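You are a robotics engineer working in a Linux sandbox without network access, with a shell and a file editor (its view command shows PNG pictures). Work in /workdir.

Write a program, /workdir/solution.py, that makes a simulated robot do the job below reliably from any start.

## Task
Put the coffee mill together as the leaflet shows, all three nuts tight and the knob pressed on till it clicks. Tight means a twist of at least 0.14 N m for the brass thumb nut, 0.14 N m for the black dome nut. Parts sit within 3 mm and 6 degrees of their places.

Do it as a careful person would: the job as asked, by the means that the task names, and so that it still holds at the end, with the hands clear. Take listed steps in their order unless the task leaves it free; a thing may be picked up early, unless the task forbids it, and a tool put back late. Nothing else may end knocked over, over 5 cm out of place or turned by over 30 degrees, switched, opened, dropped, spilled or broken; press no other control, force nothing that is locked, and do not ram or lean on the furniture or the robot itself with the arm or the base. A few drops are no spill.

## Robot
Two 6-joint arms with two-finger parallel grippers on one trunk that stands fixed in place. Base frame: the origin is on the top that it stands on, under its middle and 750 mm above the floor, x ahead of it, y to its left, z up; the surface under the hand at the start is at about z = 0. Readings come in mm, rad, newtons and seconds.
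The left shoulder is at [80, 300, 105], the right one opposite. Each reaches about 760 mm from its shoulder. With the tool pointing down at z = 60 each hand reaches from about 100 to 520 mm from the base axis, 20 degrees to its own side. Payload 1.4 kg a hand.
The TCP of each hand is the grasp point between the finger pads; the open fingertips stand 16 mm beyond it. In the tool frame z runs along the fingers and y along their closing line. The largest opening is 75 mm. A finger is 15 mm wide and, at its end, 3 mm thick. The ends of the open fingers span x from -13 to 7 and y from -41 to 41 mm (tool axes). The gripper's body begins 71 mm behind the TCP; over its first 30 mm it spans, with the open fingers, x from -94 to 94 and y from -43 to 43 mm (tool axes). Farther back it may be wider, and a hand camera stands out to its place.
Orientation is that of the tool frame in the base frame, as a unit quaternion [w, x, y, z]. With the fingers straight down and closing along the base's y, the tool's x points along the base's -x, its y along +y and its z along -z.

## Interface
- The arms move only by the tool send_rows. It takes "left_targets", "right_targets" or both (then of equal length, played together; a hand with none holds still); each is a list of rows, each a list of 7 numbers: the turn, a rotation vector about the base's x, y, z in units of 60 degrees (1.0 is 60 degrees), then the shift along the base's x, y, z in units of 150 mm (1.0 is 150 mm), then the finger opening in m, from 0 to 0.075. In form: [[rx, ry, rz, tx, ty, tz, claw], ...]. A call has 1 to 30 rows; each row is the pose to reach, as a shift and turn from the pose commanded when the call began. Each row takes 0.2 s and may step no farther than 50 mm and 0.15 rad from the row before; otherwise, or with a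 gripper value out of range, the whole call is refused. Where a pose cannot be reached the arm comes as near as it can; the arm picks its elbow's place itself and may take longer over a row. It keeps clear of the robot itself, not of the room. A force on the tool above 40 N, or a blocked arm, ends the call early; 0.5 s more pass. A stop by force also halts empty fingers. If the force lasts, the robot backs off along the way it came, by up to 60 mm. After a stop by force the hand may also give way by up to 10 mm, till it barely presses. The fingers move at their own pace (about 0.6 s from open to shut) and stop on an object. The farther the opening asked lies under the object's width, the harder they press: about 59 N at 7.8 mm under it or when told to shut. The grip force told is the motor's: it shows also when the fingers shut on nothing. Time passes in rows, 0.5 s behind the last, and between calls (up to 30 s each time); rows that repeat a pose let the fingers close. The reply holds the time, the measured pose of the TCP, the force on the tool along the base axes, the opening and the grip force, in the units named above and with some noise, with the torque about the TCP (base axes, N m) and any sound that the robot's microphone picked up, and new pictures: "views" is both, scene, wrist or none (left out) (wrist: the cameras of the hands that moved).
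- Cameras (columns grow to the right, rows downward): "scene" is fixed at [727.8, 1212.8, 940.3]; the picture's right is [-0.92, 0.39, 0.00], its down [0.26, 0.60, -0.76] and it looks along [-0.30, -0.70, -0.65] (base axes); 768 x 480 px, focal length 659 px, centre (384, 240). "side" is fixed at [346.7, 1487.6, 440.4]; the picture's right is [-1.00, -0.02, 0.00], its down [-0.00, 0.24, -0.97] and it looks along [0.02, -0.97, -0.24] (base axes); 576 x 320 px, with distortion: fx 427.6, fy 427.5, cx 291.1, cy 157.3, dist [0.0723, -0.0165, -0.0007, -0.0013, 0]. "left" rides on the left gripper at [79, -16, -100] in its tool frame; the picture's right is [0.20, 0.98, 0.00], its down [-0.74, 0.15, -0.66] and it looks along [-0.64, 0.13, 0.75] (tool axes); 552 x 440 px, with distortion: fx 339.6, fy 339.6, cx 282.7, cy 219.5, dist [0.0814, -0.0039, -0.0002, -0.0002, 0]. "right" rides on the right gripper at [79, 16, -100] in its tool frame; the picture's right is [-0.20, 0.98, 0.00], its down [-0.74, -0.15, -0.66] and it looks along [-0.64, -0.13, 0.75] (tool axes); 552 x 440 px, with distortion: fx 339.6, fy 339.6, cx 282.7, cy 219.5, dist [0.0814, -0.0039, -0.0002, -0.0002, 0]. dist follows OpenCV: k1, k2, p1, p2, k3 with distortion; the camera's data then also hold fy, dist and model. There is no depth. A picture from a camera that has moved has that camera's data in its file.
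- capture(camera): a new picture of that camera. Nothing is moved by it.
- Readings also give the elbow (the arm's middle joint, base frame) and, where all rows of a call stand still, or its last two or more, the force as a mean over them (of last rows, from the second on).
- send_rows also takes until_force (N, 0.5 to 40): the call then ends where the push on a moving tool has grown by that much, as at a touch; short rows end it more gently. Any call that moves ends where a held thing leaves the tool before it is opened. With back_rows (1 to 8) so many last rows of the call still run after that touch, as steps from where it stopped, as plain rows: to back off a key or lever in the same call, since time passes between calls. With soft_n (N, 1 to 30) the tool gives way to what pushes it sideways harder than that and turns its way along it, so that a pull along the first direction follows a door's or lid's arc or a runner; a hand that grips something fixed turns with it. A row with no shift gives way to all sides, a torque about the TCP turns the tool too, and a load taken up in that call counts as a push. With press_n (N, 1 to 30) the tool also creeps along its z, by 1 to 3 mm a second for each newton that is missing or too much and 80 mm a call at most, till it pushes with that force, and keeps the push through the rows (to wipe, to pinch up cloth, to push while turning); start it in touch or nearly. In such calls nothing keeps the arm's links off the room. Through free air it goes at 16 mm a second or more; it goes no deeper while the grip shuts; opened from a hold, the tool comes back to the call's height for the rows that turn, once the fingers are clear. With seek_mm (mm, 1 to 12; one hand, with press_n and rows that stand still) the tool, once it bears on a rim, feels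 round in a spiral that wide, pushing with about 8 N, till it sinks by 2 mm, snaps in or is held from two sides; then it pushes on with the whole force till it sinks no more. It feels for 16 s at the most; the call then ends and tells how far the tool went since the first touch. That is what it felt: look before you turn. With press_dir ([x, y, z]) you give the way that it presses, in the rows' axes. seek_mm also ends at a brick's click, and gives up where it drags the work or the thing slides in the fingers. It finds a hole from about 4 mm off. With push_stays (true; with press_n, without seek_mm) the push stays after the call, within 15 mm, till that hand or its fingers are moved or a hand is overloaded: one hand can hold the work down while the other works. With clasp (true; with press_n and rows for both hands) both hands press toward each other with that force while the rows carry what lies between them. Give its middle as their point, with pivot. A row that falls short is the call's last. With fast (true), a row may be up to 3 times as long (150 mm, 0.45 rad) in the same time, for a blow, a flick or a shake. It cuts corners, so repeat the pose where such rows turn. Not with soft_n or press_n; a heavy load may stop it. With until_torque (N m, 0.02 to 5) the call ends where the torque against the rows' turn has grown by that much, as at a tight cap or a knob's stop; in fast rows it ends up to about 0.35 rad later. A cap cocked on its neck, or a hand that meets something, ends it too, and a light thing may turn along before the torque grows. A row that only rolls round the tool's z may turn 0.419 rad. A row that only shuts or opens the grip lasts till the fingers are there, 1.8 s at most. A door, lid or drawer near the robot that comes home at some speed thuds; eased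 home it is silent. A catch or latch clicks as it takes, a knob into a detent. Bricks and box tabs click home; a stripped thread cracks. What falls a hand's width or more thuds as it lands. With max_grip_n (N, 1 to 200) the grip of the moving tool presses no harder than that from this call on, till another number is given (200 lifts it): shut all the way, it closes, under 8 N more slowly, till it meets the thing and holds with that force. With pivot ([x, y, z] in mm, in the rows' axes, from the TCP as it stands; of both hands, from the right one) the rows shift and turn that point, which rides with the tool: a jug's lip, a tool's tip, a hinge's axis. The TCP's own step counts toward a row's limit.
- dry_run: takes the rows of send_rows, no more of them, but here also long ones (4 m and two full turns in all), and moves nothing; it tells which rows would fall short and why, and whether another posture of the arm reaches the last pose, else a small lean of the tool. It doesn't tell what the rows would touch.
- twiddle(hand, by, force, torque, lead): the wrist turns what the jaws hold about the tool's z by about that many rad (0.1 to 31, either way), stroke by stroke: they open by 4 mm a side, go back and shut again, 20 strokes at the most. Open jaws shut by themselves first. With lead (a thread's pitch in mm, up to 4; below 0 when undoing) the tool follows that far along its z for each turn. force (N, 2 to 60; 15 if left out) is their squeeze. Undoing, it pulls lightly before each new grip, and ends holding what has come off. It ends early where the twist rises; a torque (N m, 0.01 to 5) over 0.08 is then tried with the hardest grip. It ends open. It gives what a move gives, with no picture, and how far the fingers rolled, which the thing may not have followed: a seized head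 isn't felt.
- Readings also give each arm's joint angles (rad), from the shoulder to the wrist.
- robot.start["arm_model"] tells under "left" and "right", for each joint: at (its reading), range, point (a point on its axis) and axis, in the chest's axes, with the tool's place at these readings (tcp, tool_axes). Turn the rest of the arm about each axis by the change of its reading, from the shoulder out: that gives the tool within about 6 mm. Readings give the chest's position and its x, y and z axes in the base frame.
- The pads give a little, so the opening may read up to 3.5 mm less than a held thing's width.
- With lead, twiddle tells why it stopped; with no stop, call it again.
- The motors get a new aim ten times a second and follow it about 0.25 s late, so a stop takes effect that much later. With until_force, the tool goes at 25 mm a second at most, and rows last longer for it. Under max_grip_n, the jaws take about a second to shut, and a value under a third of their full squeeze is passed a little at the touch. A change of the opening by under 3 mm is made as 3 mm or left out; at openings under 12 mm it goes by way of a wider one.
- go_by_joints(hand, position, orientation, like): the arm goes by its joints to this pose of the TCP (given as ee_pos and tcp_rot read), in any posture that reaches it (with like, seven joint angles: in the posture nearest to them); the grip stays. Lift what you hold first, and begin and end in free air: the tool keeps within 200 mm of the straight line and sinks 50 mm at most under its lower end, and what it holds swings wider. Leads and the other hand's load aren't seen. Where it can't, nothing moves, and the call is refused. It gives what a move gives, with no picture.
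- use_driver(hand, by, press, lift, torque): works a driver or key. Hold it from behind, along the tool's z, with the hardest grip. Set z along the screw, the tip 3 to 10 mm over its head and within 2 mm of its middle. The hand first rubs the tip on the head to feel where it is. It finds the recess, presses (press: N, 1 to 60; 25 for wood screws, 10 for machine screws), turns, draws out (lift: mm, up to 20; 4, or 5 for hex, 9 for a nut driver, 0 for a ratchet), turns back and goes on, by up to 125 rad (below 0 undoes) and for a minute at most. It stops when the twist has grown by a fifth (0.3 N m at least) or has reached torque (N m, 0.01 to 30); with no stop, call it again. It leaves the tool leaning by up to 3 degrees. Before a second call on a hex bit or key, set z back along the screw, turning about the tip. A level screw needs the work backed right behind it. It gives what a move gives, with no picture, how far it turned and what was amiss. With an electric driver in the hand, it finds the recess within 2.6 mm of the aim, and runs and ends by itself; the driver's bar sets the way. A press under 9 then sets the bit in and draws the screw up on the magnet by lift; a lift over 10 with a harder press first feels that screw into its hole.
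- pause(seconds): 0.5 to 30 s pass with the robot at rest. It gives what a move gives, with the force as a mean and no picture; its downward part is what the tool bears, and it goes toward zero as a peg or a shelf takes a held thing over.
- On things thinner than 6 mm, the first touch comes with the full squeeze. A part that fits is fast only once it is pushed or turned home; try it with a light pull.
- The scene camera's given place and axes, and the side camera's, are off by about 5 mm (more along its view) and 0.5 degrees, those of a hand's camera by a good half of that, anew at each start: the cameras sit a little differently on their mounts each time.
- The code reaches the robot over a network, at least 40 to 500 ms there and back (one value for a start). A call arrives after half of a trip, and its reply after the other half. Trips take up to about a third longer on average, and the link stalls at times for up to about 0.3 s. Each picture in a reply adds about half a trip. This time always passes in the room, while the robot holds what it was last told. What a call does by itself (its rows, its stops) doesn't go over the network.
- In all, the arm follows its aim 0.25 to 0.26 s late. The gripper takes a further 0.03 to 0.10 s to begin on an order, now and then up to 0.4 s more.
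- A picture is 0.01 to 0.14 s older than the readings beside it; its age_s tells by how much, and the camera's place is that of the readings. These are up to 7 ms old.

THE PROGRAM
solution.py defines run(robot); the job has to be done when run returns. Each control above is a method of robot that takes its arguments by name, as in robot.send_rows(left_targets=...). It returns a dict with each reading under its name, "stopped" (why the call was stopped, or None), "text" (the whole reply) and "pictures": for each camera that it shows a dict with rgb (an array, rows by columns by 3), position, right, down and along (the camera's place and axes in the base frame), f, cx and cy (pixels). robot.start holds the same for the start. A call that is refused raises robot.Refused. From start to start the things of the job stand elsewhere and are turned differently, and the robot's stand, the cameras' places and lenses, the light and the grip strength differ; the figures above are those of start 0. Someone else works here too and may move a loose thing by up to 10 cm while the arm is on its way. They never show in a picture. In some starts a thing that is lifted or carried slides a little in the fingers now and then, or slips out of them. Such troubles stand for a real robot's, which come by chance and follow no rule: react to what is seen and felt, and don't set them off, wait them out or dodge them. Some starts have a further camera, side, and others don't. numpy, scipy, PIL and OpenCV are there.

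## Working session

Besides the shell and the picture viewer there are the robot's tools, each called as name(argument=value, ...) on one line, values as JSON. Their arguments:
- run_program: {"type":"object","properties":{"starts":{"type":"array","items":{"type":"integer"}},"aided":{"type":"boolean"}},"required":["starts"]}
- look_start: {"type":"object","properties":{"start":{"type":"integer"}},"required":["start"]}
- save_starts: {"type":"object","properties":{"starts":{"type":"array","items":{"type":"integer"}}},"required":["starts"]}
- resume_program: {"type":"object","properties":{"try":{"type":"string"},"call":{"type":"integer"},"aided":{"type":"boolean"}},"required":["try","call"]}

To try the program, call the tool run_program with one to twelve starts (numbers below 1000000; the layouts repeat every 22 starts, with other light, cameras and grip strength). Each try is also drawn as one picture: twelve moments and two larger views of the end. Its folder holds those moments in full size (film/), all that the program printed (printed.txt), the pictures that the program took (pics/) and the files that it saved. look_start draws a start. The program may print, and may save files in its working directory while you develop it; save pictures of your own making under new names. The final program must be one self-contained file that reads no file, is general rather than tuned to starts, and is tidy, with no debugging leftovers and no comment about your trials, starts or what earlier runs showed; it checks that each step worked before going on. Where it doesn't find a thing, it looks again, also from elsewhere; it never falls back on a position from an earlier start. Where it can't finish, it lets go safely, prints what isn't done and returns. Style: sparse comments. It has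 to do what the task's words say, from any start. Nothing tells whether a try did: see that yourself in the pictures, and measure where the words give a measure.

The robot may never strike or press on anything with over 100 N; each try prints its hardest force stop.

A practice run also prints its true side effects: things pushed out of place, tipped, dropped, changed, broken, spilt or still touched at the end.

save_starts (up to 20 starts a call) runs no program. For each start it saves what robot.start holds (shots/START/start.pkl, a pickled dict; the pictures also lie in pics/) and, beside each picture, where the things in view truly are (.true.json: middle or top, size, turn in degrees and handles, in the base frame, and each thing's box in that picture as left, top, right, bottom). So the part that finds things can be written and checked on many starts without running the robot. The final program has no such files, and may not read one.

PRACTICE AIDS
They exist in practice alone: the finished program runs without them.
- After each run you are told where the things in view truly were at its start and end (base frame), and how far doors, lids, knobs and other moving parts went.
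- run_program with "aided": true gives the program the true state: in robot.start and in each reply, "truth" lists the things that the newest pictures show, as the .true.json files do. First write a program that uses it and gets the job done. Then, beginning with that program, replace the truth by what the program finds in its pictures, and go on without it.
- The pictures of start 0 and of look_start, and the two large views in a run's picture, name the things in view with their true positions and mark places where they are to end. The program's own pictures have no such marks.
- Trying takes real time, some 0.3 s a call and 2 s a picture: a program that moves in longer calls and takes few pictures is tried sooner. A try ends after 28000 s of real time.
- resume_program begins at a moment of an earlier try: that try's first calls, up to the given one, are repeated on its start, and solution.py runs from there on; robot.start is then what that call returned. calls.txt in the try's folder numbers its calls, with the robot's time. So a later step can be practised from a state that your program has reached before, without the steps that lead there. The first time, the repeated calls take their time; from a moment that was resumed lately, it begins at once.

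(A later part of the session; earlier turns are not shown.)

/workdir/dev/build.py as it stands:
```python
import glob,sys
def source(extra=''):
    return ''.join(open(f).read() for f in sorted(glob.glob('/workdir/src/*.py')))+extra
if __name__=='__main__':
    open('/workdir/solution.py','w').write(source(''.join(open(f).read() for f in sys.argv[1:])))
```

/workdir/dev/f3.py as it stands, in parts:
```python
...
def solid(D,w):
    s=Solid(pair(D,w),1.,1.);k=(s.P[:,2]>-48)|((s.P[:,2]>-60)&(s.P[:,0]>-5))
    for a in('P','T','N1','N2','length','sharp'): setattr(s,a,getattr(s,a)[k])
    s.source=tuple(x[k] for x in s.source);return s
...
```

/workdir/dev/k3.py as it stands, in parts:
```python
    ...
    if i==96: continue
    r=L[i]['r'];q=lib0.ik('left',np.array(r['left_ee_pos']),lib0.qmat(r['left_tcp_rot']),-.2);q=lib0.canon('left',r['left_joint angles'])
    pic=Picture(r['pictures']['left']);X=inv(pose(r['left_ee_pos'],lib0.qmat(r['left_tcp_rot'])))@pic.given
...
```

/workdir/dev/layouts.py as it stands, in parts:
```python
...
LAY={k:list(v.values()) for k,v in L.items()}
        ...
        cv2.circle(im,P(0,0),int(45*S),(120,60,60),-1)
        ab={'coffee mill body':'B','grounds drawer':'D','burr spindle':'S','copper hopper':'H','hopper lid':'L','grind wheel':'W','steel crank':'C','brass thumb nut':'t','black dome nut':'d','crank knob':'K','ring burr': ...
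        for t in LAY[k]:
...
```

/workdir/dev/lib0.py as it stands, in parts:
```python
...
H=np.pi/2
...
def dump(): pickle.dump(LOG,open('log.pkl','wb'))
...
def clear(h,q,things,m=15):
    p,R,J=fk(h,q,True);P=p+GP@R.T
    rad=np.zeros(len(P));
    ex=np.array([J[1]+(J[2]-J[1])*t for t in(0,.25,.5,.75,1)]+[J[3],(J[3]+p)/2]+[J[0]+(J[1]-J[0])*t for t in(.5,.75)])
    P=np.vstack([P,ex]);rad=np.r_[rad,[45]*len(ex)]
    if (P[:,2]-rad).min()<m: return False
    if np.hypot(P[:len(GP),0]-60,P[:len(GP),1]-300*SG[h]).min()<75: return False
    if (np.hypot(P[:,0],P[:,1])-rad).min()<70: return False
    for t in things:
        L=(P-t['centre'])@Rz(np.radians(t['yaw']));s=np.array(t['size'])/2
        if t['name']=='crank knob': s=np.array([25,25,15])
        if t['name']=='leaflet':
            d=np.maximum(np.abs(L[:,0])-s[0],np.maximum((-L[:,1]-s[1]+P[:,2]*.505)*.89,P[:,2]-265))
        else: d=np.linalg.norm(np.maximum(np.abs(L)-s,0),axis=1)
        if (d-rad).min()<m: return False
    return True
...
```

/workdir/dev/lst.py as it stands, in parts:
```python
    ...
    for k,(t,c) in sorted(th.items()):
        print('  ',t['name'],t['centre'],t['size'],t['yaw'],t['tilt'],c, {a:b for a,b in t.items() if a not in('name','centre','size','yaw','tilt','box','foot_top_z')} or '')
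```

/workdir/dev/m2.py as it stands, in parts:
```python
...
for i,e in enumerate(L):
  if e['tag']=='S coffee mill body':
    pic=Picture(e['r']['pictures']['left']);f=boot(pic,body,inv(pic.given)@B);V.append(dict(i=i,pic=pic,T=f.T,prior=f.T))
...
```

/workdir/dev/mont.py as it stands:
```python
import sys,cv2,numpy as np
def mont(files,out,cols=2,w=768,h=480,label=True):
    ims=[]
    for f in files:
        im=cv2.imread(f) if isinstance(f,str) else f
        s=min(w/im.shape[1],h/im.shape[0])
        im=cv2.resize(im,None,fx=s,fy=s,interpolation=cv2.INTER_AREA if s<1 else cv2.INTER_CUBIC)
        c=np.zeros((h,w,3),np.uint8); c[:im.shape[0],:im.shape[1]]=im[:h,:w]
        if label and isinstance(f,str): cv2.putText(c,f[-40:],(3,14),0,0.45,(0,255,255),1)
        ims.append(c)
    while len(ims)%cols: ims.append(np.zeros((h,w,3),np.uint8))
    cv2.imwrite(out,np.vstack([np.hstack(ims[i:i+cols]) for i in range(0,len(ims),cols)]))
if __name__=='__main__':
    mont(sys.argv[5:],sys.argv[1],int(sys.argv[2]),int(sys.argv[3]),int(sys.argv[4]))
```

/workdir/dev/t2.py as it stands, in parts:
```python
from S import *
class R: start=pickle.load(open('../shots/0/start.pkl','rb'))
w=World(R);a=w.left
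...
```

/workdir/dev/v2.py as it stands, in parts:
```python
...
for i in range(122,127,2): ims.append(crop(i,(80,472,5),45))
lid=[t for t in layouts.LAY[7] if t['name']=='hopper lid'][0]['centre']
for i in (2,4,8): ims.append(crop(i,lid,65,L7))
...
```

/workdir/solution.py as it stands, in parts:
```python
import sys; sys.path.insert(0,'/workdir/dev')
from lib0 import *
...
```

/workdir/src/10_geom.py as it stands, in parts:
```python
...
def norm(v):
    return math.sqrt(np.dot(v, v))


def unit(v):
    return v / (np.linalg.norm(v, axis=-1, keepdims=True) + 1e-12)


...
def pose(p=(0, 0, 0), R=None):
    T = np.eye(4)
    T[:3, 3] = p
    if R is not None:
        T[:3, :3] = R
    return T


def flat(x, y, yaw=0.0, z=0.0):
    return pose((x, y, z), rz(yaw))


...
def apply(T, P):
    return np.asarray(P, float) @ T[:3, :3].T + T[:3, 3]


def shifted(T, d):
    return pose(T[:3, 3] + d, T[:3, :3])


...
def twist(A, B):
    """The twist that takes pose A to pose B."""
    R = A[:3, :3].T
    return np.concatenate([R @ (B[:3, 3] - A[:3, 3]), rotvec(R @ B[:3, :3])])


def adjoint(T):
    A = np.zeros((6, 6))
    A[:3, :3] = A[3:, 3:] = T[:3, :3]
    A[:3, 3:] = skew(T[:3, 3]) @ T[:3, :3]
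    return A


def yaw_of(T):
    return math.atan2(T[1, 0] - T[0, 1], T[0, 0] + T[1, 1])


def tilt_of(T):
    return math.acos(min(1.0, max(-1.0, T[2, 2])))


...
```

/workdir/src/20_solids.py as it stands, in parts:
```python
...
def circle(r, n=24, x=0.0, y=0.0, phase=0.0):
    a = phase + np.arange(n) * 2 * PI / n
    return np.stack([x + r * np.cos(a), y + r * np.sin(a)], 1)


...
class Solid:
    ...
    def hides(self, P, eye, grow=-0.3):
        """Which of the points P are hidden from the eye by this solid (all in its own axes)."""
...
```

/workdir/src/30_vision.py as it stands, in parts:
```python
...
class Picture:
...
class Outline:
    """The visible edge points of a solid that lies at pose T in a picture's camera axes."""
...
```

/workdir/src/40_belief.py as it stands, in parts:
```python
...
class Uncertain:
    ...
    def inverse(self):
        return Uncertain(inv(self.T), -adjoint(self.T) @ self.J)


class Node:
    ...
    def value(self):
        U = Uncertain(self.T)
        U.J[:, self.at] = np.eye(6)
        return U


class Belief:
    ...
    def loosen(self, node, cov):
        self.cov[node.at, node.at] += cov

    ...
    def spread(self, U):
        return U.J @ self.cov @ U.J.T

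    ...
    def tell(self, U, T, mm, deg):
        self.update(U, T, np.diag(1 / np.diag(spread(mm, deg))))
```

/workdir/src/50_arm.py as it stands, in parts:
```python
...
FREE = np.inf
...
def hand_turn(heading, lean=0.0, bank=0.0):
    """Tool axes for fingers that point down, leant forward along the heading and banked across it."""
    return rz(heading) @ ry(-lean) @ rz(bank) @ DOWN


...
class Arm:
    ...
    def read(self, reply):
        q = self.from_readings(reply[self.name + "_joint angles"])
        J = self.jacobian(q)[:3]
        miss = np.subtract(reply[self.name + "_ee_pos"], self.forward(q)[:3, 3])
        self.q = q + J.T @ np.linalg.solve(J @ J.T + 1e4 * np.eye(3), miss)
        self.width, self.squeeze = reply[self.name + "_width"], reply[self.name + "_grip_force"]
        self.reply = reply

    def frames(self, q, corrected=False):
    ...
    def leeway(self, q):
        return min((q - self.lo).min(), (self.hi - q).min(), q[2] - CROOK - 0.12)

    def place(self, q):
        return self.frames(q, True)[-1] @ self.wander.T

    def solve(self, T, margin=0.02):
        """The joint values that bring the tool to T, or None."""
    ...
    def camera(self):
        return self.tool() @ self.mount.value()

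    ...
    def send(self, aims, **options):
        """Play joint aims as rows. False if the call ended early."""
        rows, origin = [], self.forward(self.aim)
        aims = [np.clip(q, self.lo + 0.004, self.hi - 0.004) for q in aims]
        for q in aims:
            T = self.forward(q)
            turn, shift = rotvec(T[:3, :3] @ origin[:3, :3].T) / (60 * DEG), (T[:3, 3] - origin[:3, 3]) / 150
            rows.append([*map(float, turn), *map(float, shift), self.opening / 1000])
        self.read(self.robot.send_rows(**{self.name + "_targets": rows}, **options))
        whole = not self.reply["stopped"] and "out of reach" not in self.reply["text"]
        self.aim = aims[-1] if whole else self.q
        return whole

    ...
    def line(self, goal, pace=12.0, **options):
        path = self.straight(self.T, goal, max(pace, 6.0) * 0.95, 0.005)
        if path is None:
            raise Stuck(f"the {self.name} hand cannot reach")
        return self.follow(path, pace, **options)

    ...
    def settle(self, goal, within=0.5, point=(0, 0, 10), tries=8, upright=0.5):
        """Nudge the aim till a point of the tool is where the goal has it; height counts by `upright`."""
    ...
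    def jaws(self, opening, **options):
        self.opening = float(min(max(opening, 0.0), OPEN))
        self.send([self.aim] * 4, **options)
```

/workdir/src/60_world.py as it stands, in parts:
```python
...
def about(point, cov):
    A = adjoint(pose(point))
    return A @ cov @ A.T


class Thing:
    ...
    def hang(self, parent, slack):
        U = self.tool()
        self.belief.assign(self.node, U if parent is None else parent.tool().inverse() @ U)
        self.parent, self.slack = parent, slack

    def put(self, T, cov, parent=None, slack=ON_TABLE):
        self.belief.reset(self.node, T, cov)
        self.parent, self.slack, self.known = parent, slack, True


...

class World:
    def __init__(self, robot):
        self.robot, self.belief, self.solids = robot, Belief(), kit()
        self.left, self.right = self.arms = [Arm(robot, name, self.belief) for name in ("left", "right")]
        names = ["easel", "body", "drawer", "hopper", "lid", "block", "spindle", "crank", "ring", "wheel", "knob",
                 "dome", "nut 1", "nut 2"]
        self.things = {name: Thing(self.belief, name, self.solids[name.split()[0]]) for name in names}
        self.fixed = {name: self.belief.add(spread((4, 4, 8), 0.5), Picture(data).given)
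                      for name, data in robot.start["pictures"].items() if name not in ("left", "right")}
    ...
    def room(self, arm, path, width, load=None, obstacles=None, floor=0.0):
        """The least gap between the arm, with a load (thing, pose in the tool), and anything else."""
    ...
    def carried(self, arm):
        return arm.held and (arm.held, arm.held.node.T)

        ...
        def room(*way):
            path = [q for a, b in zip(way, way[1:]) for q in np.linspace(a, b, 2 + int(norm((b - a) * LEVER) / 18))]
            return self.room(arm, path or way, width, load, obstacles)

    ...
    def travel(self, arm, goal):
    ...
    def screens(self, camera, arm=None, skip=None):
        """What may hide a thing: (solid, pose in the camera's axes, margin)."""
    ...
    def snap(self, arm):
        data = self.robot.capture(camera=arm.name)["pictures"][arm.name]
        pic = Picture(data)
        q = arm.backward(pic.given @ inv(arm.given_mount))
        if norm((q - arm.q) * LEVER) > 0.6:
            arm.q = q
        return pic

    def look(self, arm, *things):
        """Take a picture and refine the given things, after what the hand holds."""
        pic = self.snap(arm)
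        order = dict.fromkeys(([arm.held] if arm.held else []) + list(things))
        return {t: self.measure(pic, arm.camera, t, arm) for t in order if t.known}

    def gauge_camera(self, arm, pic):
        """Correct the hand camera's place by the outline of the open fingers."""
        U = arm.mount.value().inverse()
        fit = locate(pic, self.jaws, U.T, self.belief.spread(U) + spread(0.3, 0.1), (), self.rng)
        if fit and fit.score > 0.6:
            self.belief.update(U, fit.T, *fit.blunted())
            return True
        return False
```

```bash
cd /workdir; sed -i 's/^MIDWAY = .*/MIDWAY = vec(0, -0.18, 1.5, 1.33, 0, 0)/' src/60_world.py; sed -i 's/^RAISED = .*/RAISED = vec(0, -0.35, 1.3, 1.2, 0, 0)/' src/50_arm.py
cat > dev/H.py <<'E'


# ================= dev harness
import pickle, time, os, builtins, sys
np.set_printoptions(precision=2, suppress=True, linewidth=220)
_log = open('log.txt', 'w')
def P_(*a): builtins.print(*a, file=_log, flush=True)
TRUE = {'coffee mill body':'body','grounds drawer':'drawer','ring burr':'ring','burr spindle':'spindle','copper hopper':'hopper','hopper lid':'lid','grind wheel':'wheel','steel crank':'crank','brass thumb nut':'nut','black dome nut':'dome','crank knob':'knob','leaflet':'easel','spindle block':'block'}
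class Proxy:
    def __init__(s, robot, n=0): s._r=robot; s.start=robot.start; s.Refused=robot.Refused; s.n=n; s.truth=robot.start.get('truth'); s.t0=time.time(); s.last=None
    def __getattr__(s, k):
        f=getattr(s._r,k)
        def g(**kw):
            r=f(**kw); s.n+=1
            if r.get('truth'): s.truth=r['truth']
            if k!='capture':
                s.last=r; h='right' if 'right_targets' in kw and 'left_targets' not in kw else kw.get('hand','left')
                extra=[l for l in r['text'].split('\n') if not l.startswith(('time_s','left_','right_','chest','left joints','right joints')) and l]
                if VERBOSE or extra or r['stopped']: P_('  #%d %s t%.0f n%d'%(s.n,k[:4],r.get('time_s',0),len(kw.get(h+'_targets',[]))),h[0],r.get(h+'_ee_pos'),'F',r.get(h+'_mean force',r.get(h+'_force')),'T',r.get(h+'_torque'),'w',r.get(h+'_width'),r.get(h+'_grip_force'),r['stopped'] or '',*extra)
            return r
        return g
VERBOSE=False
def f6(d): return np.asarray(d)*[1,1,1,57.3,57.3,57.3]
def draw_(pic, items, name):
    im=(255*(pic.rgb[:,:,::-1]/255.)**.7).astype('uint8'); im=cv2.resize(im,None,fx=2,fy=2,interpolation=cv2.INTER_CUBIC)
    for uv,c in items:
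        for u,v in (uv+.5)*2-.5: cv2.circle(im,(int(round(u)),int(round(v))),0,c,-1)
    if pic.size[0]==552: im=im[::-1,::-1]
    os.makedirs('o',exist_ok=True); cv2.imwrite('o/%s.jpg'%name,im,[1,90])
_measure=World.measure
def measure(self,pic,camera,thing,arm=None,*a,**k):
    if not hasattr(pic,'n'): pic.n=self.robot.n; pic.items=[]
    before=inv(camera().T)@thing.T; W0=thing.node.T; f=_measure(self,pic,camera,thing,arm,*a,**k); T=inv(camera().T)@thing.T
    o=Outline(pic,thing.solid,T,self.screens(camera().T,arm,thing),1500)
    if len(o.P): pic.items.append((o.place(T)[0],(0,0,255) if f else (255,0,255))); draw_(pic,pic.items,'%04d'%pic.n)
    if f: P_('   see#%d'%pic.n,thing.name,'s%.2f p%.2f'%(f.score,f.part),'inn',f6(twist(before,f.T)).round(1),'MOVED' if f.moved else '')
    elif len(o.P): P_('   see#%d'%pic.n,thing.name,'FAILED p%.2f'%(o.shown/o.whole))
    return f
World.measure=measure
def bbox_mid(t): return apply(t.T,t.solid.middle)
def versus(w,*names):
    for n in names:
        t=w[n]; c=[x for x in w.robot.truth or [] if TRUE.get(x['name'])==n.split()[0]]
        if c:
            x=min(c,key=lambda x:norm(x['centre']-bbox_mid(t))); P_('   truth',n,x['centre'],x['yaw'],x['tilt'],x['foot_top_z'],'est-true',(bbox_mid(t)-x['centre']).round(1),'yaw %.1f tilt %.1f'%(yaw_of(t.T)/DEG,tilt_of(t.T)/DEG))
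def true_pose(x,solid):
    R=rz(x['yaw']*DEG)
    if TRUE[x['name']]=='knob' and x['tilt']>45: R=R@rx(KNOB_SIGN*x['tilt']*DEG) if KNOB_AXIS=='x' else R@ry(KNOB_SIGN*x['tilt']*DEG)
    T=pose(x['centre']-R@solid.middle,R)
    if x['tilt']<5 and x['foot_top_z'][0]<1: T[2,3]=0
    return T
KNOB_SIGN=1;KNOB_AXIS='y'
def seed(w,layout):
    sys.path.insert(0,'/workdir/dev'); import layouts; k=1
    for x in layouts.LAY[layout]:
        n=TRUE.get(x['name'])
        if n=='nut': n='nut %d'%k; k+=1
        if n: w[n].put(true_pose(x,w[n].solid),spread((1,1,.1),(.1,.1,1)))
    T=w['spindle'].T; w['block'].put(flat(T[0,3],T[1,3],yaw_of(T)),spread((1,1,.1),(.1,.1,1))); w['spindle'].put(pose((0,0,14)),spread((.4,.4,.1),(.5,.5,3)),w['block'],spread((.4,.4,.1),(.5,.5,3)))
def ck(w,name,job=None):
    S=dict(n=w.robot.n,cov=w.belief.cov,nodes=[(n.T,n.total) for n in w.belief.nodes],fixed=list(w.fixed),
      things={k:(t.parent and t.parent.name,t.known,t.done,t.slack) for k,t in w.things.items()},
      arms=[(a.q,a.aim,a.bias,a.visited,a.opening,a.held and a.held.name,a.given_mount) for a in w.arms])
    pickle.dump(S,open('ck_%s.pkl'%name,'wb')); P_('== CK',name,'call',w.robot.n,'real %.0f'%(time.time()-w.robot.t0))
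def restore(robot,path):
    S=pickle.load(open(path,'rb')); r=Proxy(robot,S['n']); st=pickle.load(open(os.path.dirname(path)+'/start.pkl','rb')); pickle.dump(st,open('start.pkl','wb'))
    r.start=st; w=World(r); w.belief.cov=S['cov']
    for n,(T,x) in zip(w.belief.nodes,S['nodes']): n.T,n.total=T,x
    by={**w.things,'left':w.left,'right':w.right,None:None}
    for k,(p,kn,d,sl) in S['things'].items(): t=w[k]; t.parent,t.known,t.done,t.slack=by[p],kn,d,sl
    for a,(q,aim,b,v,o,h,g) in zip(w.arms,S['arms']):
        if 'left_ee_pos' in robot.start: a.read(robot.start)
        else: a.width=max(o,20)
        a.q,a.aim,a.bias,a.visited,a.opening,a.held,a.given_mount=q,aim,b,v,o,by[h],g
    return w
def fresh(robot):
    pickle.dump(robot.start,open('start.pkl','wb')); return World(Proxy(robot))
E
cat > src/80_handling.py <<'E'
# ---------------------------------------------------------------- taking and fitting parts

class Hold:
    """Where an upright part is pinched: at (x, y), fingertips down to `level`, across `width`."""

    def __init__(self, x, y, level, width, headings=None, cost=0.0):
        self.x, self.y, self.level, self.width, self.cost = x, y, level, width, cost
        self.headings = np.arange(24) * PI / 12 if headings is None else np.array(headings) * DEG

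    def tool(self, heading, lean):
        R = hand_turn(heading, lean)
        p = vec(self.x, self.y, 0) - R @ (-1.5, 0, 11)
        p[2] = self.level - min(R[2] @ (x, 0, TIP) for x in (-5.4, 5.9))
        return pose(p, R)


class Seat:
    """Where a part belongs: on `parent` at `place`; it may catch at `gates` and is free above `clear`."""

    def __init__(self, parent, place, gates, clear, play):
        self.parent, self.place, self.gates, self.clear, self.play = parent, place, gates, clear, play


ACROSS = [h + d for h in (0, 180) for d in (0, 15, -15, 30, -30)]
HOLDS = {
    "drawer": [Hold(0, -3.9, 27, 7.8, (90, 270))],
    "ring": [Hold(0, 0, 14.7, 42)],
    "spindle": [Hold(0, 0, 50, 9.8)],
    "hopper": [Hold(0, 0, 36.5, 19.2, ACROSS)],
    "nut": [Hold(0, 0, 4.5, 21.9)],
    "lid": [Hold(0, 0, 7, 29.8)],
    "wheel": [Hold(0, 0, 1.5, 39.2)],
    "crank": [Hold(28, 0, 1, 14, (0, 180))],
    "dome": [Hold(0, 0, 2, 21.4)],
}
SEATS = {
    "ring": Seat("body", (0, 0, POCKET), [14], 14, 1.0),
    "spindle": Seat("body", (0, 0, POCKET), [8], 30, 0.6),
    "hopper": Seat("body", (0, 0, PLATE), [54.4, 41.8, 33.4, 16], 91, 0.8),
    "nut 1": Seat("body", (STUD, STUD, PLATE + 4.3), [11.7], 12, 0.8),
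    "nut 2": Seat("body", (-STUD, -STUD, PLATE + 4.3), [11.7], 12, 0.8),
    "lid": Seat("spindle", (0, 0, 60), [45, 32.4, 24], 45, 0.6),
    "wheel": Seat("spindle", (0, 0, 74), [31, 18.4, 10], 31, 0.8),
    "crank": Seat("spindle", (0, 0, 84), [21, 8.4], 21, 0.6),
    "dome": Seat("spindle", (0, 0, 91.4), [13.6], 14, 0.8),
}
LEANS = np.array([0, 8, 16, 22, 28, 34, 40, 46, -8, -16, -24, -32]) * DEG


def lifted(T, height):
    return shifted(T, (0, 0, height))


def strain(arm, q):
    """How awkward a posture is."""
    return 0.15 * q[5] ** 2 + 0.6 * q[4] ** 2 + 0.03 / (arm.leeway(q) + 0.02)


class Handler:
    def __init__(self, world):
        self.world, self.belief = world, world.belief

    def reach(self, arm, T, heights, margin=0.05):
        """Joint values for a pose raised by each height, or None."""
        path = []
        for h in heights:
            path.append(arm.solve(lifted(T, h), margin))
            if path[-1] is None:
                return None
        return path

    def goals(self, thing):
        seat = SEATS[thing.name]
        parent = self.world[seat.parent]
        turns = thing.solid.turns or 24
        if thing.name == "crank":
            ahead = yaw_of(inv(parent.T) @ self.world["body"].T)
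            return [pose(seat.place, rz(round(ahead / (PI / 2)) * PI / 2))]
        return [pose(seat.place, rz(2 * PI * k / turns)) for k in range(turns)]

    def plan(self, arm, thing):
        world, seat = self.world, SEATS[thing.name]
        parent, start = world[seat.parent], thing.T
        obstacles = world.obstacles(skip=[thing])
        goals, options, known = self.goals(thing), [], {}

        def rated(T, heights):
            key = (*np.round(T[:3].ravel() * 20), heights[-1])
            if key not in known:
                path = self.reach(arm, T, heights)
                known[key] = path and (max(strain(arm, q) for q in path), path)
            return known[key]

        for hold in HOLDS[thing.name.split()[0]]:
            for lean, heading in itertools.product(LEANS, hold.headings):
                G = hold.tool(heading, lean)
                take = rated(start @ G, (0, 45))
                for goal in goals if take else ():
                    give = rated(parent.T @ goal @ G, (0, seat.clear + 8))
                    if give:
                        options.append((take[0] + 2 * give[0] + lean ** 2 + hold.cost, hold, G, goal, take[1], give[1]))
        options.sort(key=lambda o: o[0])
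        rooms = {}
        for _, hold, G, goal, take, give in options:
            for path in (take, give):
                if id(path) not in rooms:
                    rooms[id(path)] = world.room(arm, path, hold.width + 14, None, obstacles, -2)
            if min(rooms[id(take)], rooms[id(give)]) > 0:
                return hold, G, goal
        return None

    def take(self, arm, thing, hold, G):
        world = self.world
        arm.opening = min(OPEN, hold.width + 24)
        arm.jaws(arm.opening)
        world.travel(arm, arm.solve(lifted(thing.T @ G, 45), 0))
        near = [thing] + [t for t in world.things.values() if t.known and t is not thing and not t.parent and
                          t.name != "easel" and norm(t.middle - thing.middle) < 200]
        world.look(arm, *near)
        arm.line(lifted(thing.T @ G, 14))
        world.look(arm, thing)
        arm.line(lifted(thing.T @ G, 2), 6)
        arm.settle(thing.T @ G, 0.7, upright=1)
        world.look(arm, thing)
        arm.settle(thing.T @ G, 0.7, upright=1)
        arm.jaws(0)
        self.attach(arm, thing, vec(hold.x, hold.y, hold.level + 4))
        arm.line(lifted(arm.T, 45), 8)
        world.look(arm)

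    def attach(self, arm, thing, point):
        """Note that the fingers have shut on a point of the thing, which centres and squares it."""
        thing.hang(arm, about(point, spread(1.2, 2.5)))
        arm.held = thing
        T = thing.node.T
        to_tool = adjoint(inv(pose(apply(T, point))) @ T)
        back = np.linalg.inv(to_tool)
        self.belief.loosen(thing.node, back @ spread((0.4, 2, 0.3), (1.5, 0.5, 1.5)) @ back.T)
        U = thing.node.value() @ (inv(T) @ pose(apply(T, point)))
        axis = T[:3, 2]
        square = pose(U.T[:3, 3] * (1, 0, 1), rot(np.cross(axis, unit(axis * (1, 0, 1)))))
        self.belief.tell(U, square, (FREE, 0.25, FREE), (0.5, FREE, FREE))


E
cat > dev/x1.py <<'E'
def above(w,arm,thing,goal,h,off=(0,0)):
    return shifted(w[SEATS[thing.name].parent].T@goal,(*off,h))@inv(thing.node.T)
def rel(w,thing,goal): return f6(twist(w[SEATS[thing.name].parent].T@goal,thing.T)).round(1)
def run(robot):
    w=fresh(robot);seed(w,11);a=w.left;H=Handler(w)
    for h in w.arms: P_('gauge',w.gauge_camera(h,Picture(robot.start['pictures'][h.name])))
    a.line(pose(a.T[:3,3]+(0,0,40),hand_turn(0,.25)),30)
    for az in (.6,0,-.7):
        w.travel(a,vec(az,-.1,1.4,1.45,0,0));pic=w.snap(a);w.gauge_camera(a,pic)
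        for t in w.things.values():
            if t.name!='knob' and t.name!='easel' and norm(t.middle-a.T[:3,3])<500: w.measure(pic,a.camera,t,a)
    ck(w,'survey')
    for name in('ring','spindle'):
        t=w[name];t0=time.time();hold,G,goal=H.plan(a,t);P_('plan',name,time.time()-t0,a.solve(t.T@G),a.solve(w['body'].T@goal@G))
        H.take(a,t,hold,G);P_('width',a.width,a.squeeze);versus(w,name);ck(w,'took_'+name)
        seat=SEATS[name];w.travel(a,a.solve(above(w,a,t,goal,seat.clear+8),0));w.look(a,w['body'])
        for h in (seat.gates[0]+6,seat.gates[0]+2):
            a.line(above(w,a,t,goal,h),8);P_(' line',rel(w,t,goal));n=w.robot.n;ok=a.settle(above(w,a,t,goal,h),.4,t.node.T[:3,3]);P_(' settle',ok,w.robot.n-n,rel(w,t,goal));w.look(a,w['body'],*([w['ring']] if name=='spindle' else []));P_(' look',rel(w,t,goal));versus(w,name,'body')
        a.settle(above(w,a,t,goal,h),.4,t.node.T[:3,3])
        for h in np.arange(h-4,-5,-4):
            a.line(above(w,a,t,goal,h),4);P_(' down',h,rel(w,t,goal),a.reply['left_mean force'])
        w.look(a,w['body']);P_(' look',rel(w,t,goal));versus(w,name)
        a.jaws(hold.width+14);t.hang(w['body'],spread(.6,1));a.held=None;w.belief.loosen(t.node,spread(1,1))
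        a.line(lifted(a.T,30 if name=='ring' else 10),8);w.look(a,w['body'],t);versus(w,name);P_(' final',rel(w,t,goal));ck(w,'put_'+name)
E
python dev/build.py dev/H.py dev/x1.py && python -c "import ast;ast.parse(open('solution.py').read())"
```

```text
(no output)
```

run_program(starts=[11], aided=true)

```text
start 11: the program crashed; ended at 54 s after 37 calls; force stops 0; side effects: mill ring is still touched; picture: runs/011_start11/film.png
truly, at the start (base frame, mm): coffee mill body middle [225.0, 406.0, 47.0], turned 158.0 degrees; grounds drawer middle [280.0, 586.0, 21.0], turned 89.0 degrees; ring burr middle [304.0, 54.0, 11.0], turned 105.0 degrees; burr spindle middle [263.0, 193.0, 63.0], turned -121.0 degrees; copper hopper middle [68.0, 748.0, 23.0], turned 117.0 degrees; hopper lid middle [162.0, 23.0, 7.0], turned 65.0 degrees; grind wheel middle [80.0, 472.0, 5.0], turned -178.0 degrees; steel crank middle [370.0, 376.0, 12.0], turned -106.0 degrees; brass thumb nut middle [260.0, 717.0, 8.0], turned 145.0 degrees; brass thumb nut middle [405.0, 570.0, 8.0], turned 129.0 degrees; black dome nut middle [411.0, 129.0, 10.0], turned -140.0 degrees; crank knob middle [334.0, 792.0, 13.0], turned -171.0 degrees; ring shelf middle [341.0, -270.0, 6.0], turned -90.0 degrees; leaflet middle [561.0, 344.0, 133.0], turned -92.0 degrees; wooden pillar middle [228.0, -280.0, 60.0], turned -90.0 degrees; wooden pillar middle [228.0, -330.0, 60.0], turned -90.0 degrees
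truly, at the end (base frame, mm): coffee mill body middle [225.0, 406.0, 47.0], turned 158.0 degrees; grounds drawer middle [280.0, 586.0, 21.0], turned 89.0 degrees; ring burr middle [226.0, 406.0, 84.0], turned 157.0 degrees; burr spindle middle [263.0, 193.0, 63.0], turned -121.0 degrees; copper hopper middle [68.0, 748.0, 23.0], turned 117.0 degrees; hopper lid middle [162.0, 23.0, 7.0], turned 65.0 degrees; grind wheel middle [80.0, 472.0, 5.0], turned -178.0 degrees; steel crank middle [370.0, 376.0, 12.0], turned -106.0 degrees; brass thumb nut middle [260.0, 717.0, 8.0], turned 145.0 degrees; brass thumb nut middle [405.0, 570.0, 8.0], turned 129.0 degrees; black dome nut middle [411.0, 129.0, 10.0], turned -140.0 degrees; crank knob middle [334.0, 792.0, 13.0], turned -171.0 degrees; ring shelf middle [341.0, -270.0, 6.0], turned -90.0 degrees; wooden pillar middle [228.0, -280.0, 60.0], turned -90.0 degrees; wooden pillar middle [228.0, -330.0, 60.0], turned -90.0 degrees; wooden pillar middle [228.0, -380.0, 60.0], turned -90.0 degrees
Traceback (most recent call last):
  File "solution.py", line 1334, in run
    a.line(above(w,a,t,goal,h),4);P_(' down',h,rel(w,t,goal),a.reply['left_mean force'])
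                                                             ~~~~~~~^^^^^^^^^^^^^^^^^^^
KeyError: 'left_mean force'
```

```bash
cd /workdir; cat runs/011_start11/log.txt; ls runs/011_start11/o; head -5 runs/011_start11/calls.txt | cut -c1-200; tail -2 runs/011_start11/calls.txt | cut -c1-200; cd runs/011_start11/o; python /workdir/dev/mont.py /workdir/view/a.png 3 660 526 $(ls | sed -n '1p;3p;4p;6p;7p;9p')
```

```text
gauge True
gauge True
   see#3 drawer s0.79 p0.52 inn [-20.2  -5.1 -12.4  -0.2   3.2  -1. ] 
   see#3 nut 1 s0.67 p1.00 inn [ 0.4 -2.6 -1.   0.1  0.  -0.3] 
   see#3 nut 2 s0.68 p1.00 inn [-1.2 -0.8 -1.2  0.1 -0.1 -0.1] 
   see#5 crank FAILED p0.02
   see#5 nut 2 s0.72 p0.49 inn [ 5.4 -0.5 -0.   0.1 -0.1  0.3] 
   see#7 ring FAILED p0.09
   see#7 dome s0.88 p1.00 inn [-4.1  2.  -1.8 -0.1 -0.1  0.2] 
== CK survey call 7 real 15
plan ring 0.2268235683441162 [-0.75  0.35  1.78  0.9  -0.02  0.23] [ 0.57 -0.24  2.16  1.12 -0.07 -0.17]
   see#10 ring s0.74 p1.00 inn [-4.2 -5.8 -1.8  0.4  0.   0.3] 
   see#10 block FAILED p0.05
   see#10 dome s0.89 p1.00 inn [-1.2 -0.   0.3 -0.   0.1  0.3] 
   see#12 ring s0.73 p1.00 inn [-0.2 -0.5  0.2  0.1 -0.1 -0. ] 
   see#18 ring s0.75 p1.00 inn [-0.2  0.5 -0.   0.1  0.1  0. ] 
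   see#22 ring s0.74 p0.85 inn [-0.2 -0.7  0.4  0.  -1.   0.1] 
width 40.3 57.7
   truth ring [302.0, 55.0, 53.0] 105.0 1 [42.0, 64.0] est-true [ 0.4 -0.7  0.3] yaw 104.9 tilt 1.2
== CK took_ring call 22 real 32
   see#24 ring s0.75 p0.85 inn [-0.1 -0.1 -0.   0.1  0.8 -0.3] 
   see#24 body s0.71 p0.45 inn [-2.9 -1.2 -2.6 -0.  -0.5 -0.1] 
 line [ 1.   0.1 19.1  0.4 -0.1  0. ]
 settle True 3 [-0.1  0.1 20.3 -0.2  0.1 -0.1]
   see#29 ring s0.77 p0.86 inn [-0.  -0.1 -0.   0.1  0.4 -0.3] 
   see#29 body s0.70 p0.43 inn [ 0.2  0.3 -0.2  0.  -0.1 -0.1] 
 look [-0.1 -0.  20.4 -0.2  0.3 -0.1]
   truth ring [226.0, 407.0, 92.0] 157.0 0 [81.0, 103.0] est-true [-0.2 -1.1  2.3] yaw 157.6 tilt 0.3
   truth body [225.0, 406.0, 47.0] 158.0 0 [0.0, 93.0] est-true [ 0.7 -0.1 -0.5] yaw 157.7 tilt 0.0
 line [-0.2 -0.7 16.   0.2 -0.1  0.2]
 settle True 5 [-0.2  0.2 16.4 -0.2  0.1 -0.1]
   see#36 ring s0.77 p0.86 inn [ 0.  -0.   0.1  0.   0.3 -0.2] 
   see#36 body s0.68 p0.44 inn [-0.1 -0.   0.1  0.  -0.1 -0.2] 
 look [-0.2 -0.1 16.4 -0.2  0.2 -0.1]
   truth ring [226.0, 407.0, 88.0] 157.0 0 [77.0, 99.0] est-true [-0.1 -1.1  2.3] yaw 157.6 tilt 0.3
   truth body [225.0, 406.0, 47.0] 158.0 0 [0.0, 93.0] est-true [ 0.7 -0.1 -0.5] yaw 157.7 tilt 0.0
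0003.jpg
0005.jpg
0007.jpg
0010.jpg
0012.jpg
0018.jpg
0022.jpg
0024.jpg
0029.jpg
0036.jpg
1 3.1 s send_rows
2 5.5 s send_rows
3 5.7 s capture
4 10.7 s send_rows
5 10.9 s capture
36 52.1 s capture
37 54.1 s send_rows
```

View /workdir/view/a.png

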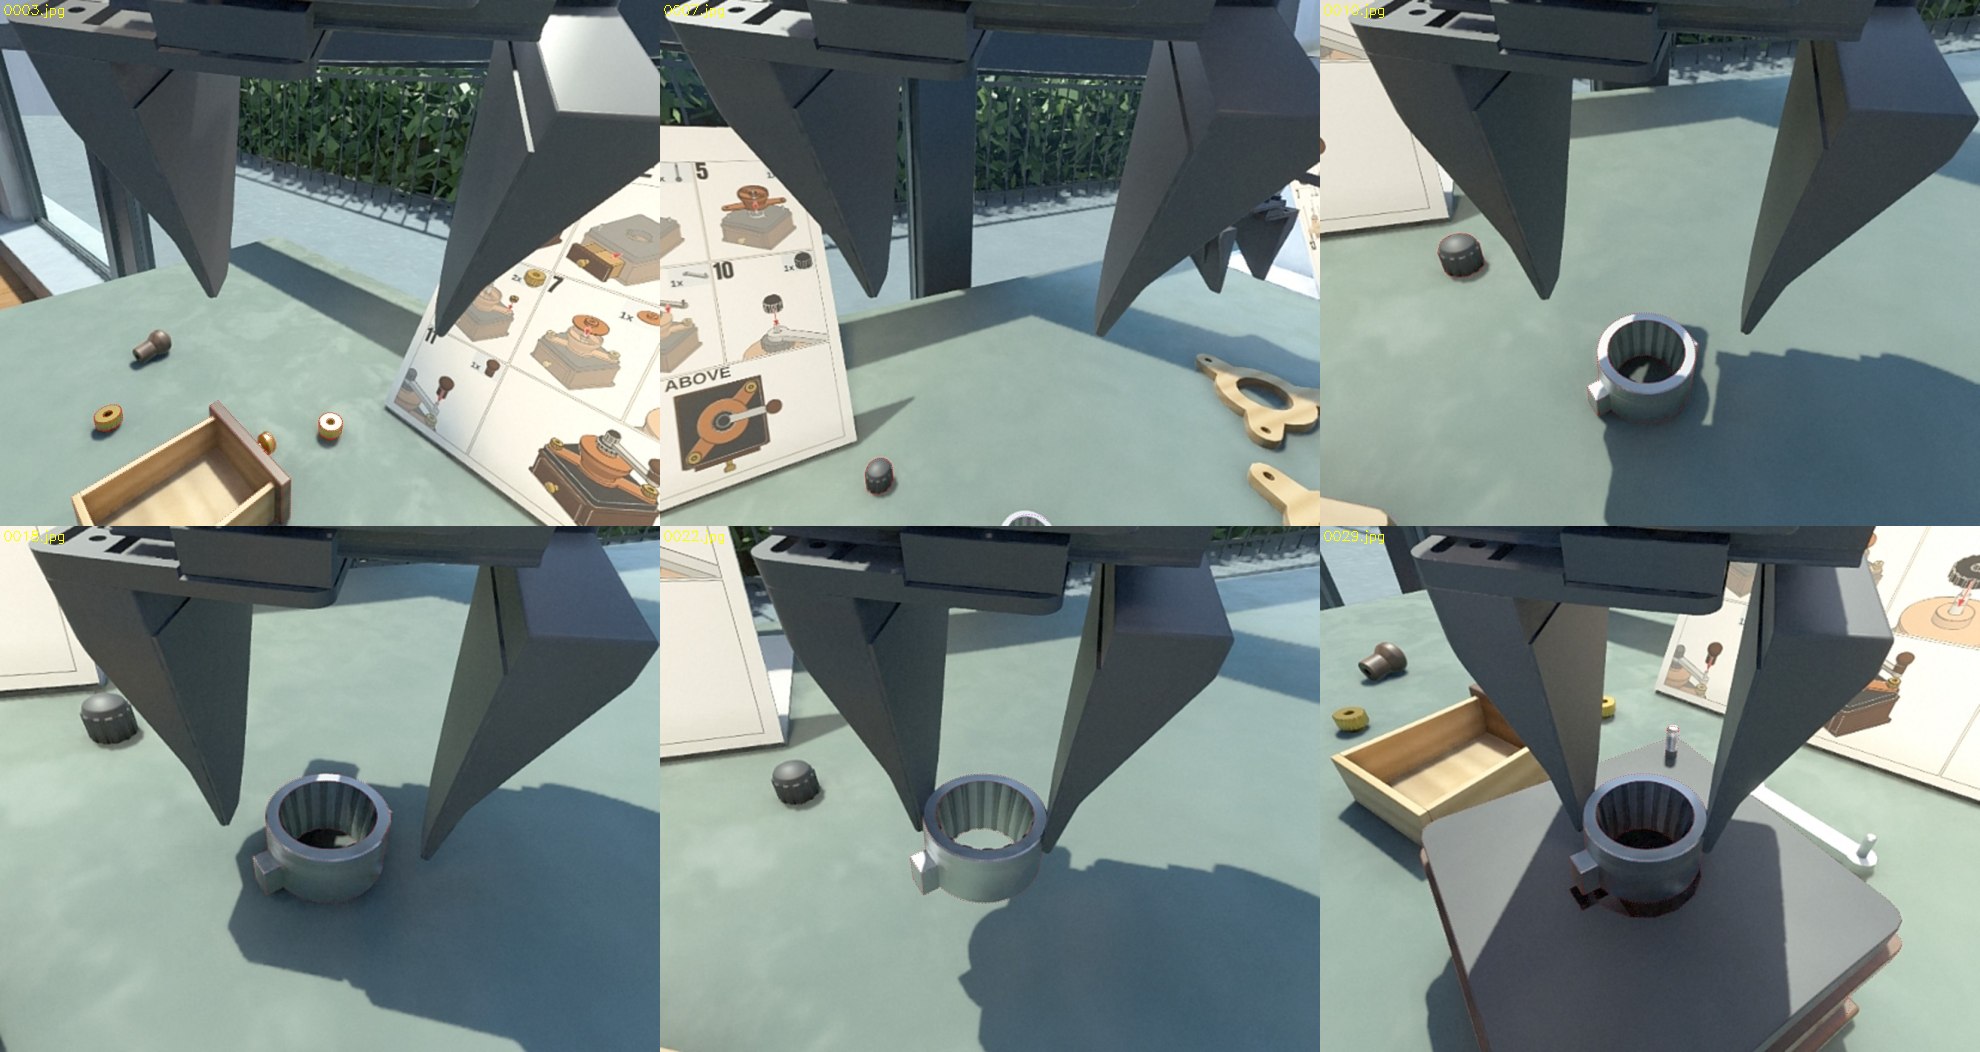

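```bash
cd /workdir; python - <<'E'
s=open('src/50_arm.py').read()
s=s.replace('''        self.reply = reply
''','''        self.force = np.array(reply.get(self.name + "_mean force", reply[self.name + "_force"]))
        self.reply = reply
''')
open('src/50_arm.py','w').write(s)
s=open('src/60_world.py').read()
s=s.replace('''    def gauge_camera(''','''    def vantage(self, arm, point, wish, far=190.0, skip=()):
        """A posture from which the hand camera sees a point, looking as nearly along `wish` as it can."""
        mount, options = arm.mount.T, []
        ray = mount[:3, :3] @ unit(vec(0, -0.3, 1))
        for heading, lean, d in itertools.product(np.arange(24) * PI / 12, np.arange(-30, 61, 10) * DEG, (1, 1.3, 1.7)):
            R = hand_turn(heading, lean)
            q = arm.solve(pose(point - R @ (mount[:3, 3] + ray * far * d), R), 0.06)
            if q is not None:
                options.append((math.acos(min(1, unit(wish) @ R @ ray)) + 0.5 * (d - 1) + 0.1 * strain(arm, q), q))
        obstacles, load = self.obstacles(arm), self.carried(arm)
        for _, q in sorted(options, key=lambda o: o[0]):
            eye = apply(arm.place(q), mount[:3, 3])
            if any(solid.hides(apply(inv(T), [point]), apply(inv(T), eye))[0] for solid, T in self.obstacles(arm, skip)):
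                continue
            if self.room(arm, [q], max(arm.width, arm.opening), load, obstacles) > 14:
                return q
        return None

    def gauge_camera(''')
s=s.replace('''class World:''','''def strain(arm, q):
    """How awkward a posture is."""
    return 0.15 * q[5] ** 2 + 0.6 * q[4] ** 2 + 0.03 / (arm.leeway(q) + 0.02)


class World:''')
open('src/60_world.py','w').write(s)
s=open('src/80_handling.py').read()
i=s.index('def strain');j=s.index('class Handler');s=s[:i]+s[j:]
open('src/80_handling.py','w').write(s)
s=open('dev/x1.py').read()
s=s.replace("a.reply['left_mean force']","a.force")
s=s.replace("    ck(w,'survey')","""    B=w['body'];V=[]
    for n,(x,y) in enumerate(((0,-1),(.7,-1),(-.7,-1),(1,0),(1,1),(0,1),(-1,1),(-1,0))):
        d=B.T[:3,:3]@unit(vec(x,y,0));q=w.vantage(a,apply(B.T,(0,0,40))+d*72,-d-.45*UP,200,[B])
        if q is None: continue
        w.travel(a,q);pic=w.snap(a)
        for t in w.things.values():
            if t.name not in('knob','easel','body') and norm(t.middle-a.T[:3,3])<400: w.measure(pic,a.camera,t,a)
        U=a.camera().inverse()@B.tool();V.append((pic,U.T,w.belief.spread(U),a.T,a.camera().T));P_(n,inv(U.T)[:3,3])
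    pickle.dump([(dict(rgb=p.rgb,f=p.focal[0],cx=p.centre[0],cy=p.centre[1],dist=p.dist,position=p.given[:3,3],right=p.given[:3,0],down=p.given[:3,1],along=p.given[:3,2]),*r) for p,*r in V],open('views.pkl','wb'))
    ck(w,'survey')""")
open('dev/x1.py','w').write(s)
E
python dev/build.py dev/H.py dev/x1.py
```

```text
(no output)
```

run_program(starts=[11], aided=true)

```text
start 11: the program ran to its end; ended at 190 s after 120 calls; force stops 0; side effects: none; picture: runs/012_start11/film.png
truly, at the start (base frame, mm): coffee mill body middle [225.0, 406.0, 47.0], turned 158.0 degrees; grounds drawer middle [280.0, 586.0, 21.0], turned 89.0 degrees; ring burr middle [304.0, 54.0, 11.0], turned 105.0 degrees; burr spindle middle [263.0, 193.0, 63.0], turned -121.0 degrees; copper hopper middle [68.0, 748.0, 23.0], turned 117.0 degrees; hopper lid middle [162.0, 23.0, 7.0], turned 65.0 degrees; grind wheel middle [80.0, 472.0, 5.0], turned -178.0 degrees; steel crank middle [370.0, 376.0, 12.0], turned -106.0 degrees; brass thumb nut middle [260.0, 717.0, 8.0], turned 145.0 degrees; brass thumb nut middle [405.0, 570.0, 8.0], turned 129.0 degrees; black dome nut middle [411.0, 129.0, 10.0], turned -140.0 degrees; crank knob middle [334.0, 792.0, 13.0], turned -171.0 degrees; ring shelf middle [341.0, -270.0, 6.0], turned -90.0 degrees; leaflet middle [561.0, 344.0, 133.0], turned -92.0 degrees; wooden pillar middle [228.0, -280.0, 60.0], turned -90.0 degrees; wooden pillar middle [228.0, -330.0, 60.0], turned -90.0 degrees
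truly, at the end (base frame, mm): coffee mill body middle [225.0, 406.0, 47.0], turned 158.0 degrees; grounds drawer middle [280.0, 586.0, 21.0], turned 89.0 degrees; ring burr middle [225.0, 407.0, 73.0], turned 158.0 degrees; burr spindle middle [226.0, 407.0, 111.0], turned -21.0 degrees; copper hopper middle [68.0, 748.0, 23.0], turned 117.0 degrees; hopper lid middle [162.0, 23.0, 7.0], turned 65.0 degrees; grind wheel middle [80.0, 472.0, 5.0], turned -178.0 degrees; steel crank middle [370.0, 376.0, 12.0], turned -106.0 degrees; brass thumb nut middle [260.0, 717.0, 8.0], turned 145.0 degrees; brass thumb nut middle [405.0, 570.0, 8.0], turned 129.0 degrees; black dome nut middle [411.0, 129.0, 10.0], turned -140.0 degrees; crank knob middle [334.0, 792.0, 13.0], turned -171.0 degrees; ring shelf middle [341.0, -270.0, 6.0], turned -90.0 degrees; wooden pillar middle [228.0, -280.0, 60.0], turned -90.0 degrees; wooden pillar middle [228.0, -330.0, 60.0], turned -90.0 degrees; wooden pillar middle [228.0, -380.0, 60.0], turned -90.0 degrees
```

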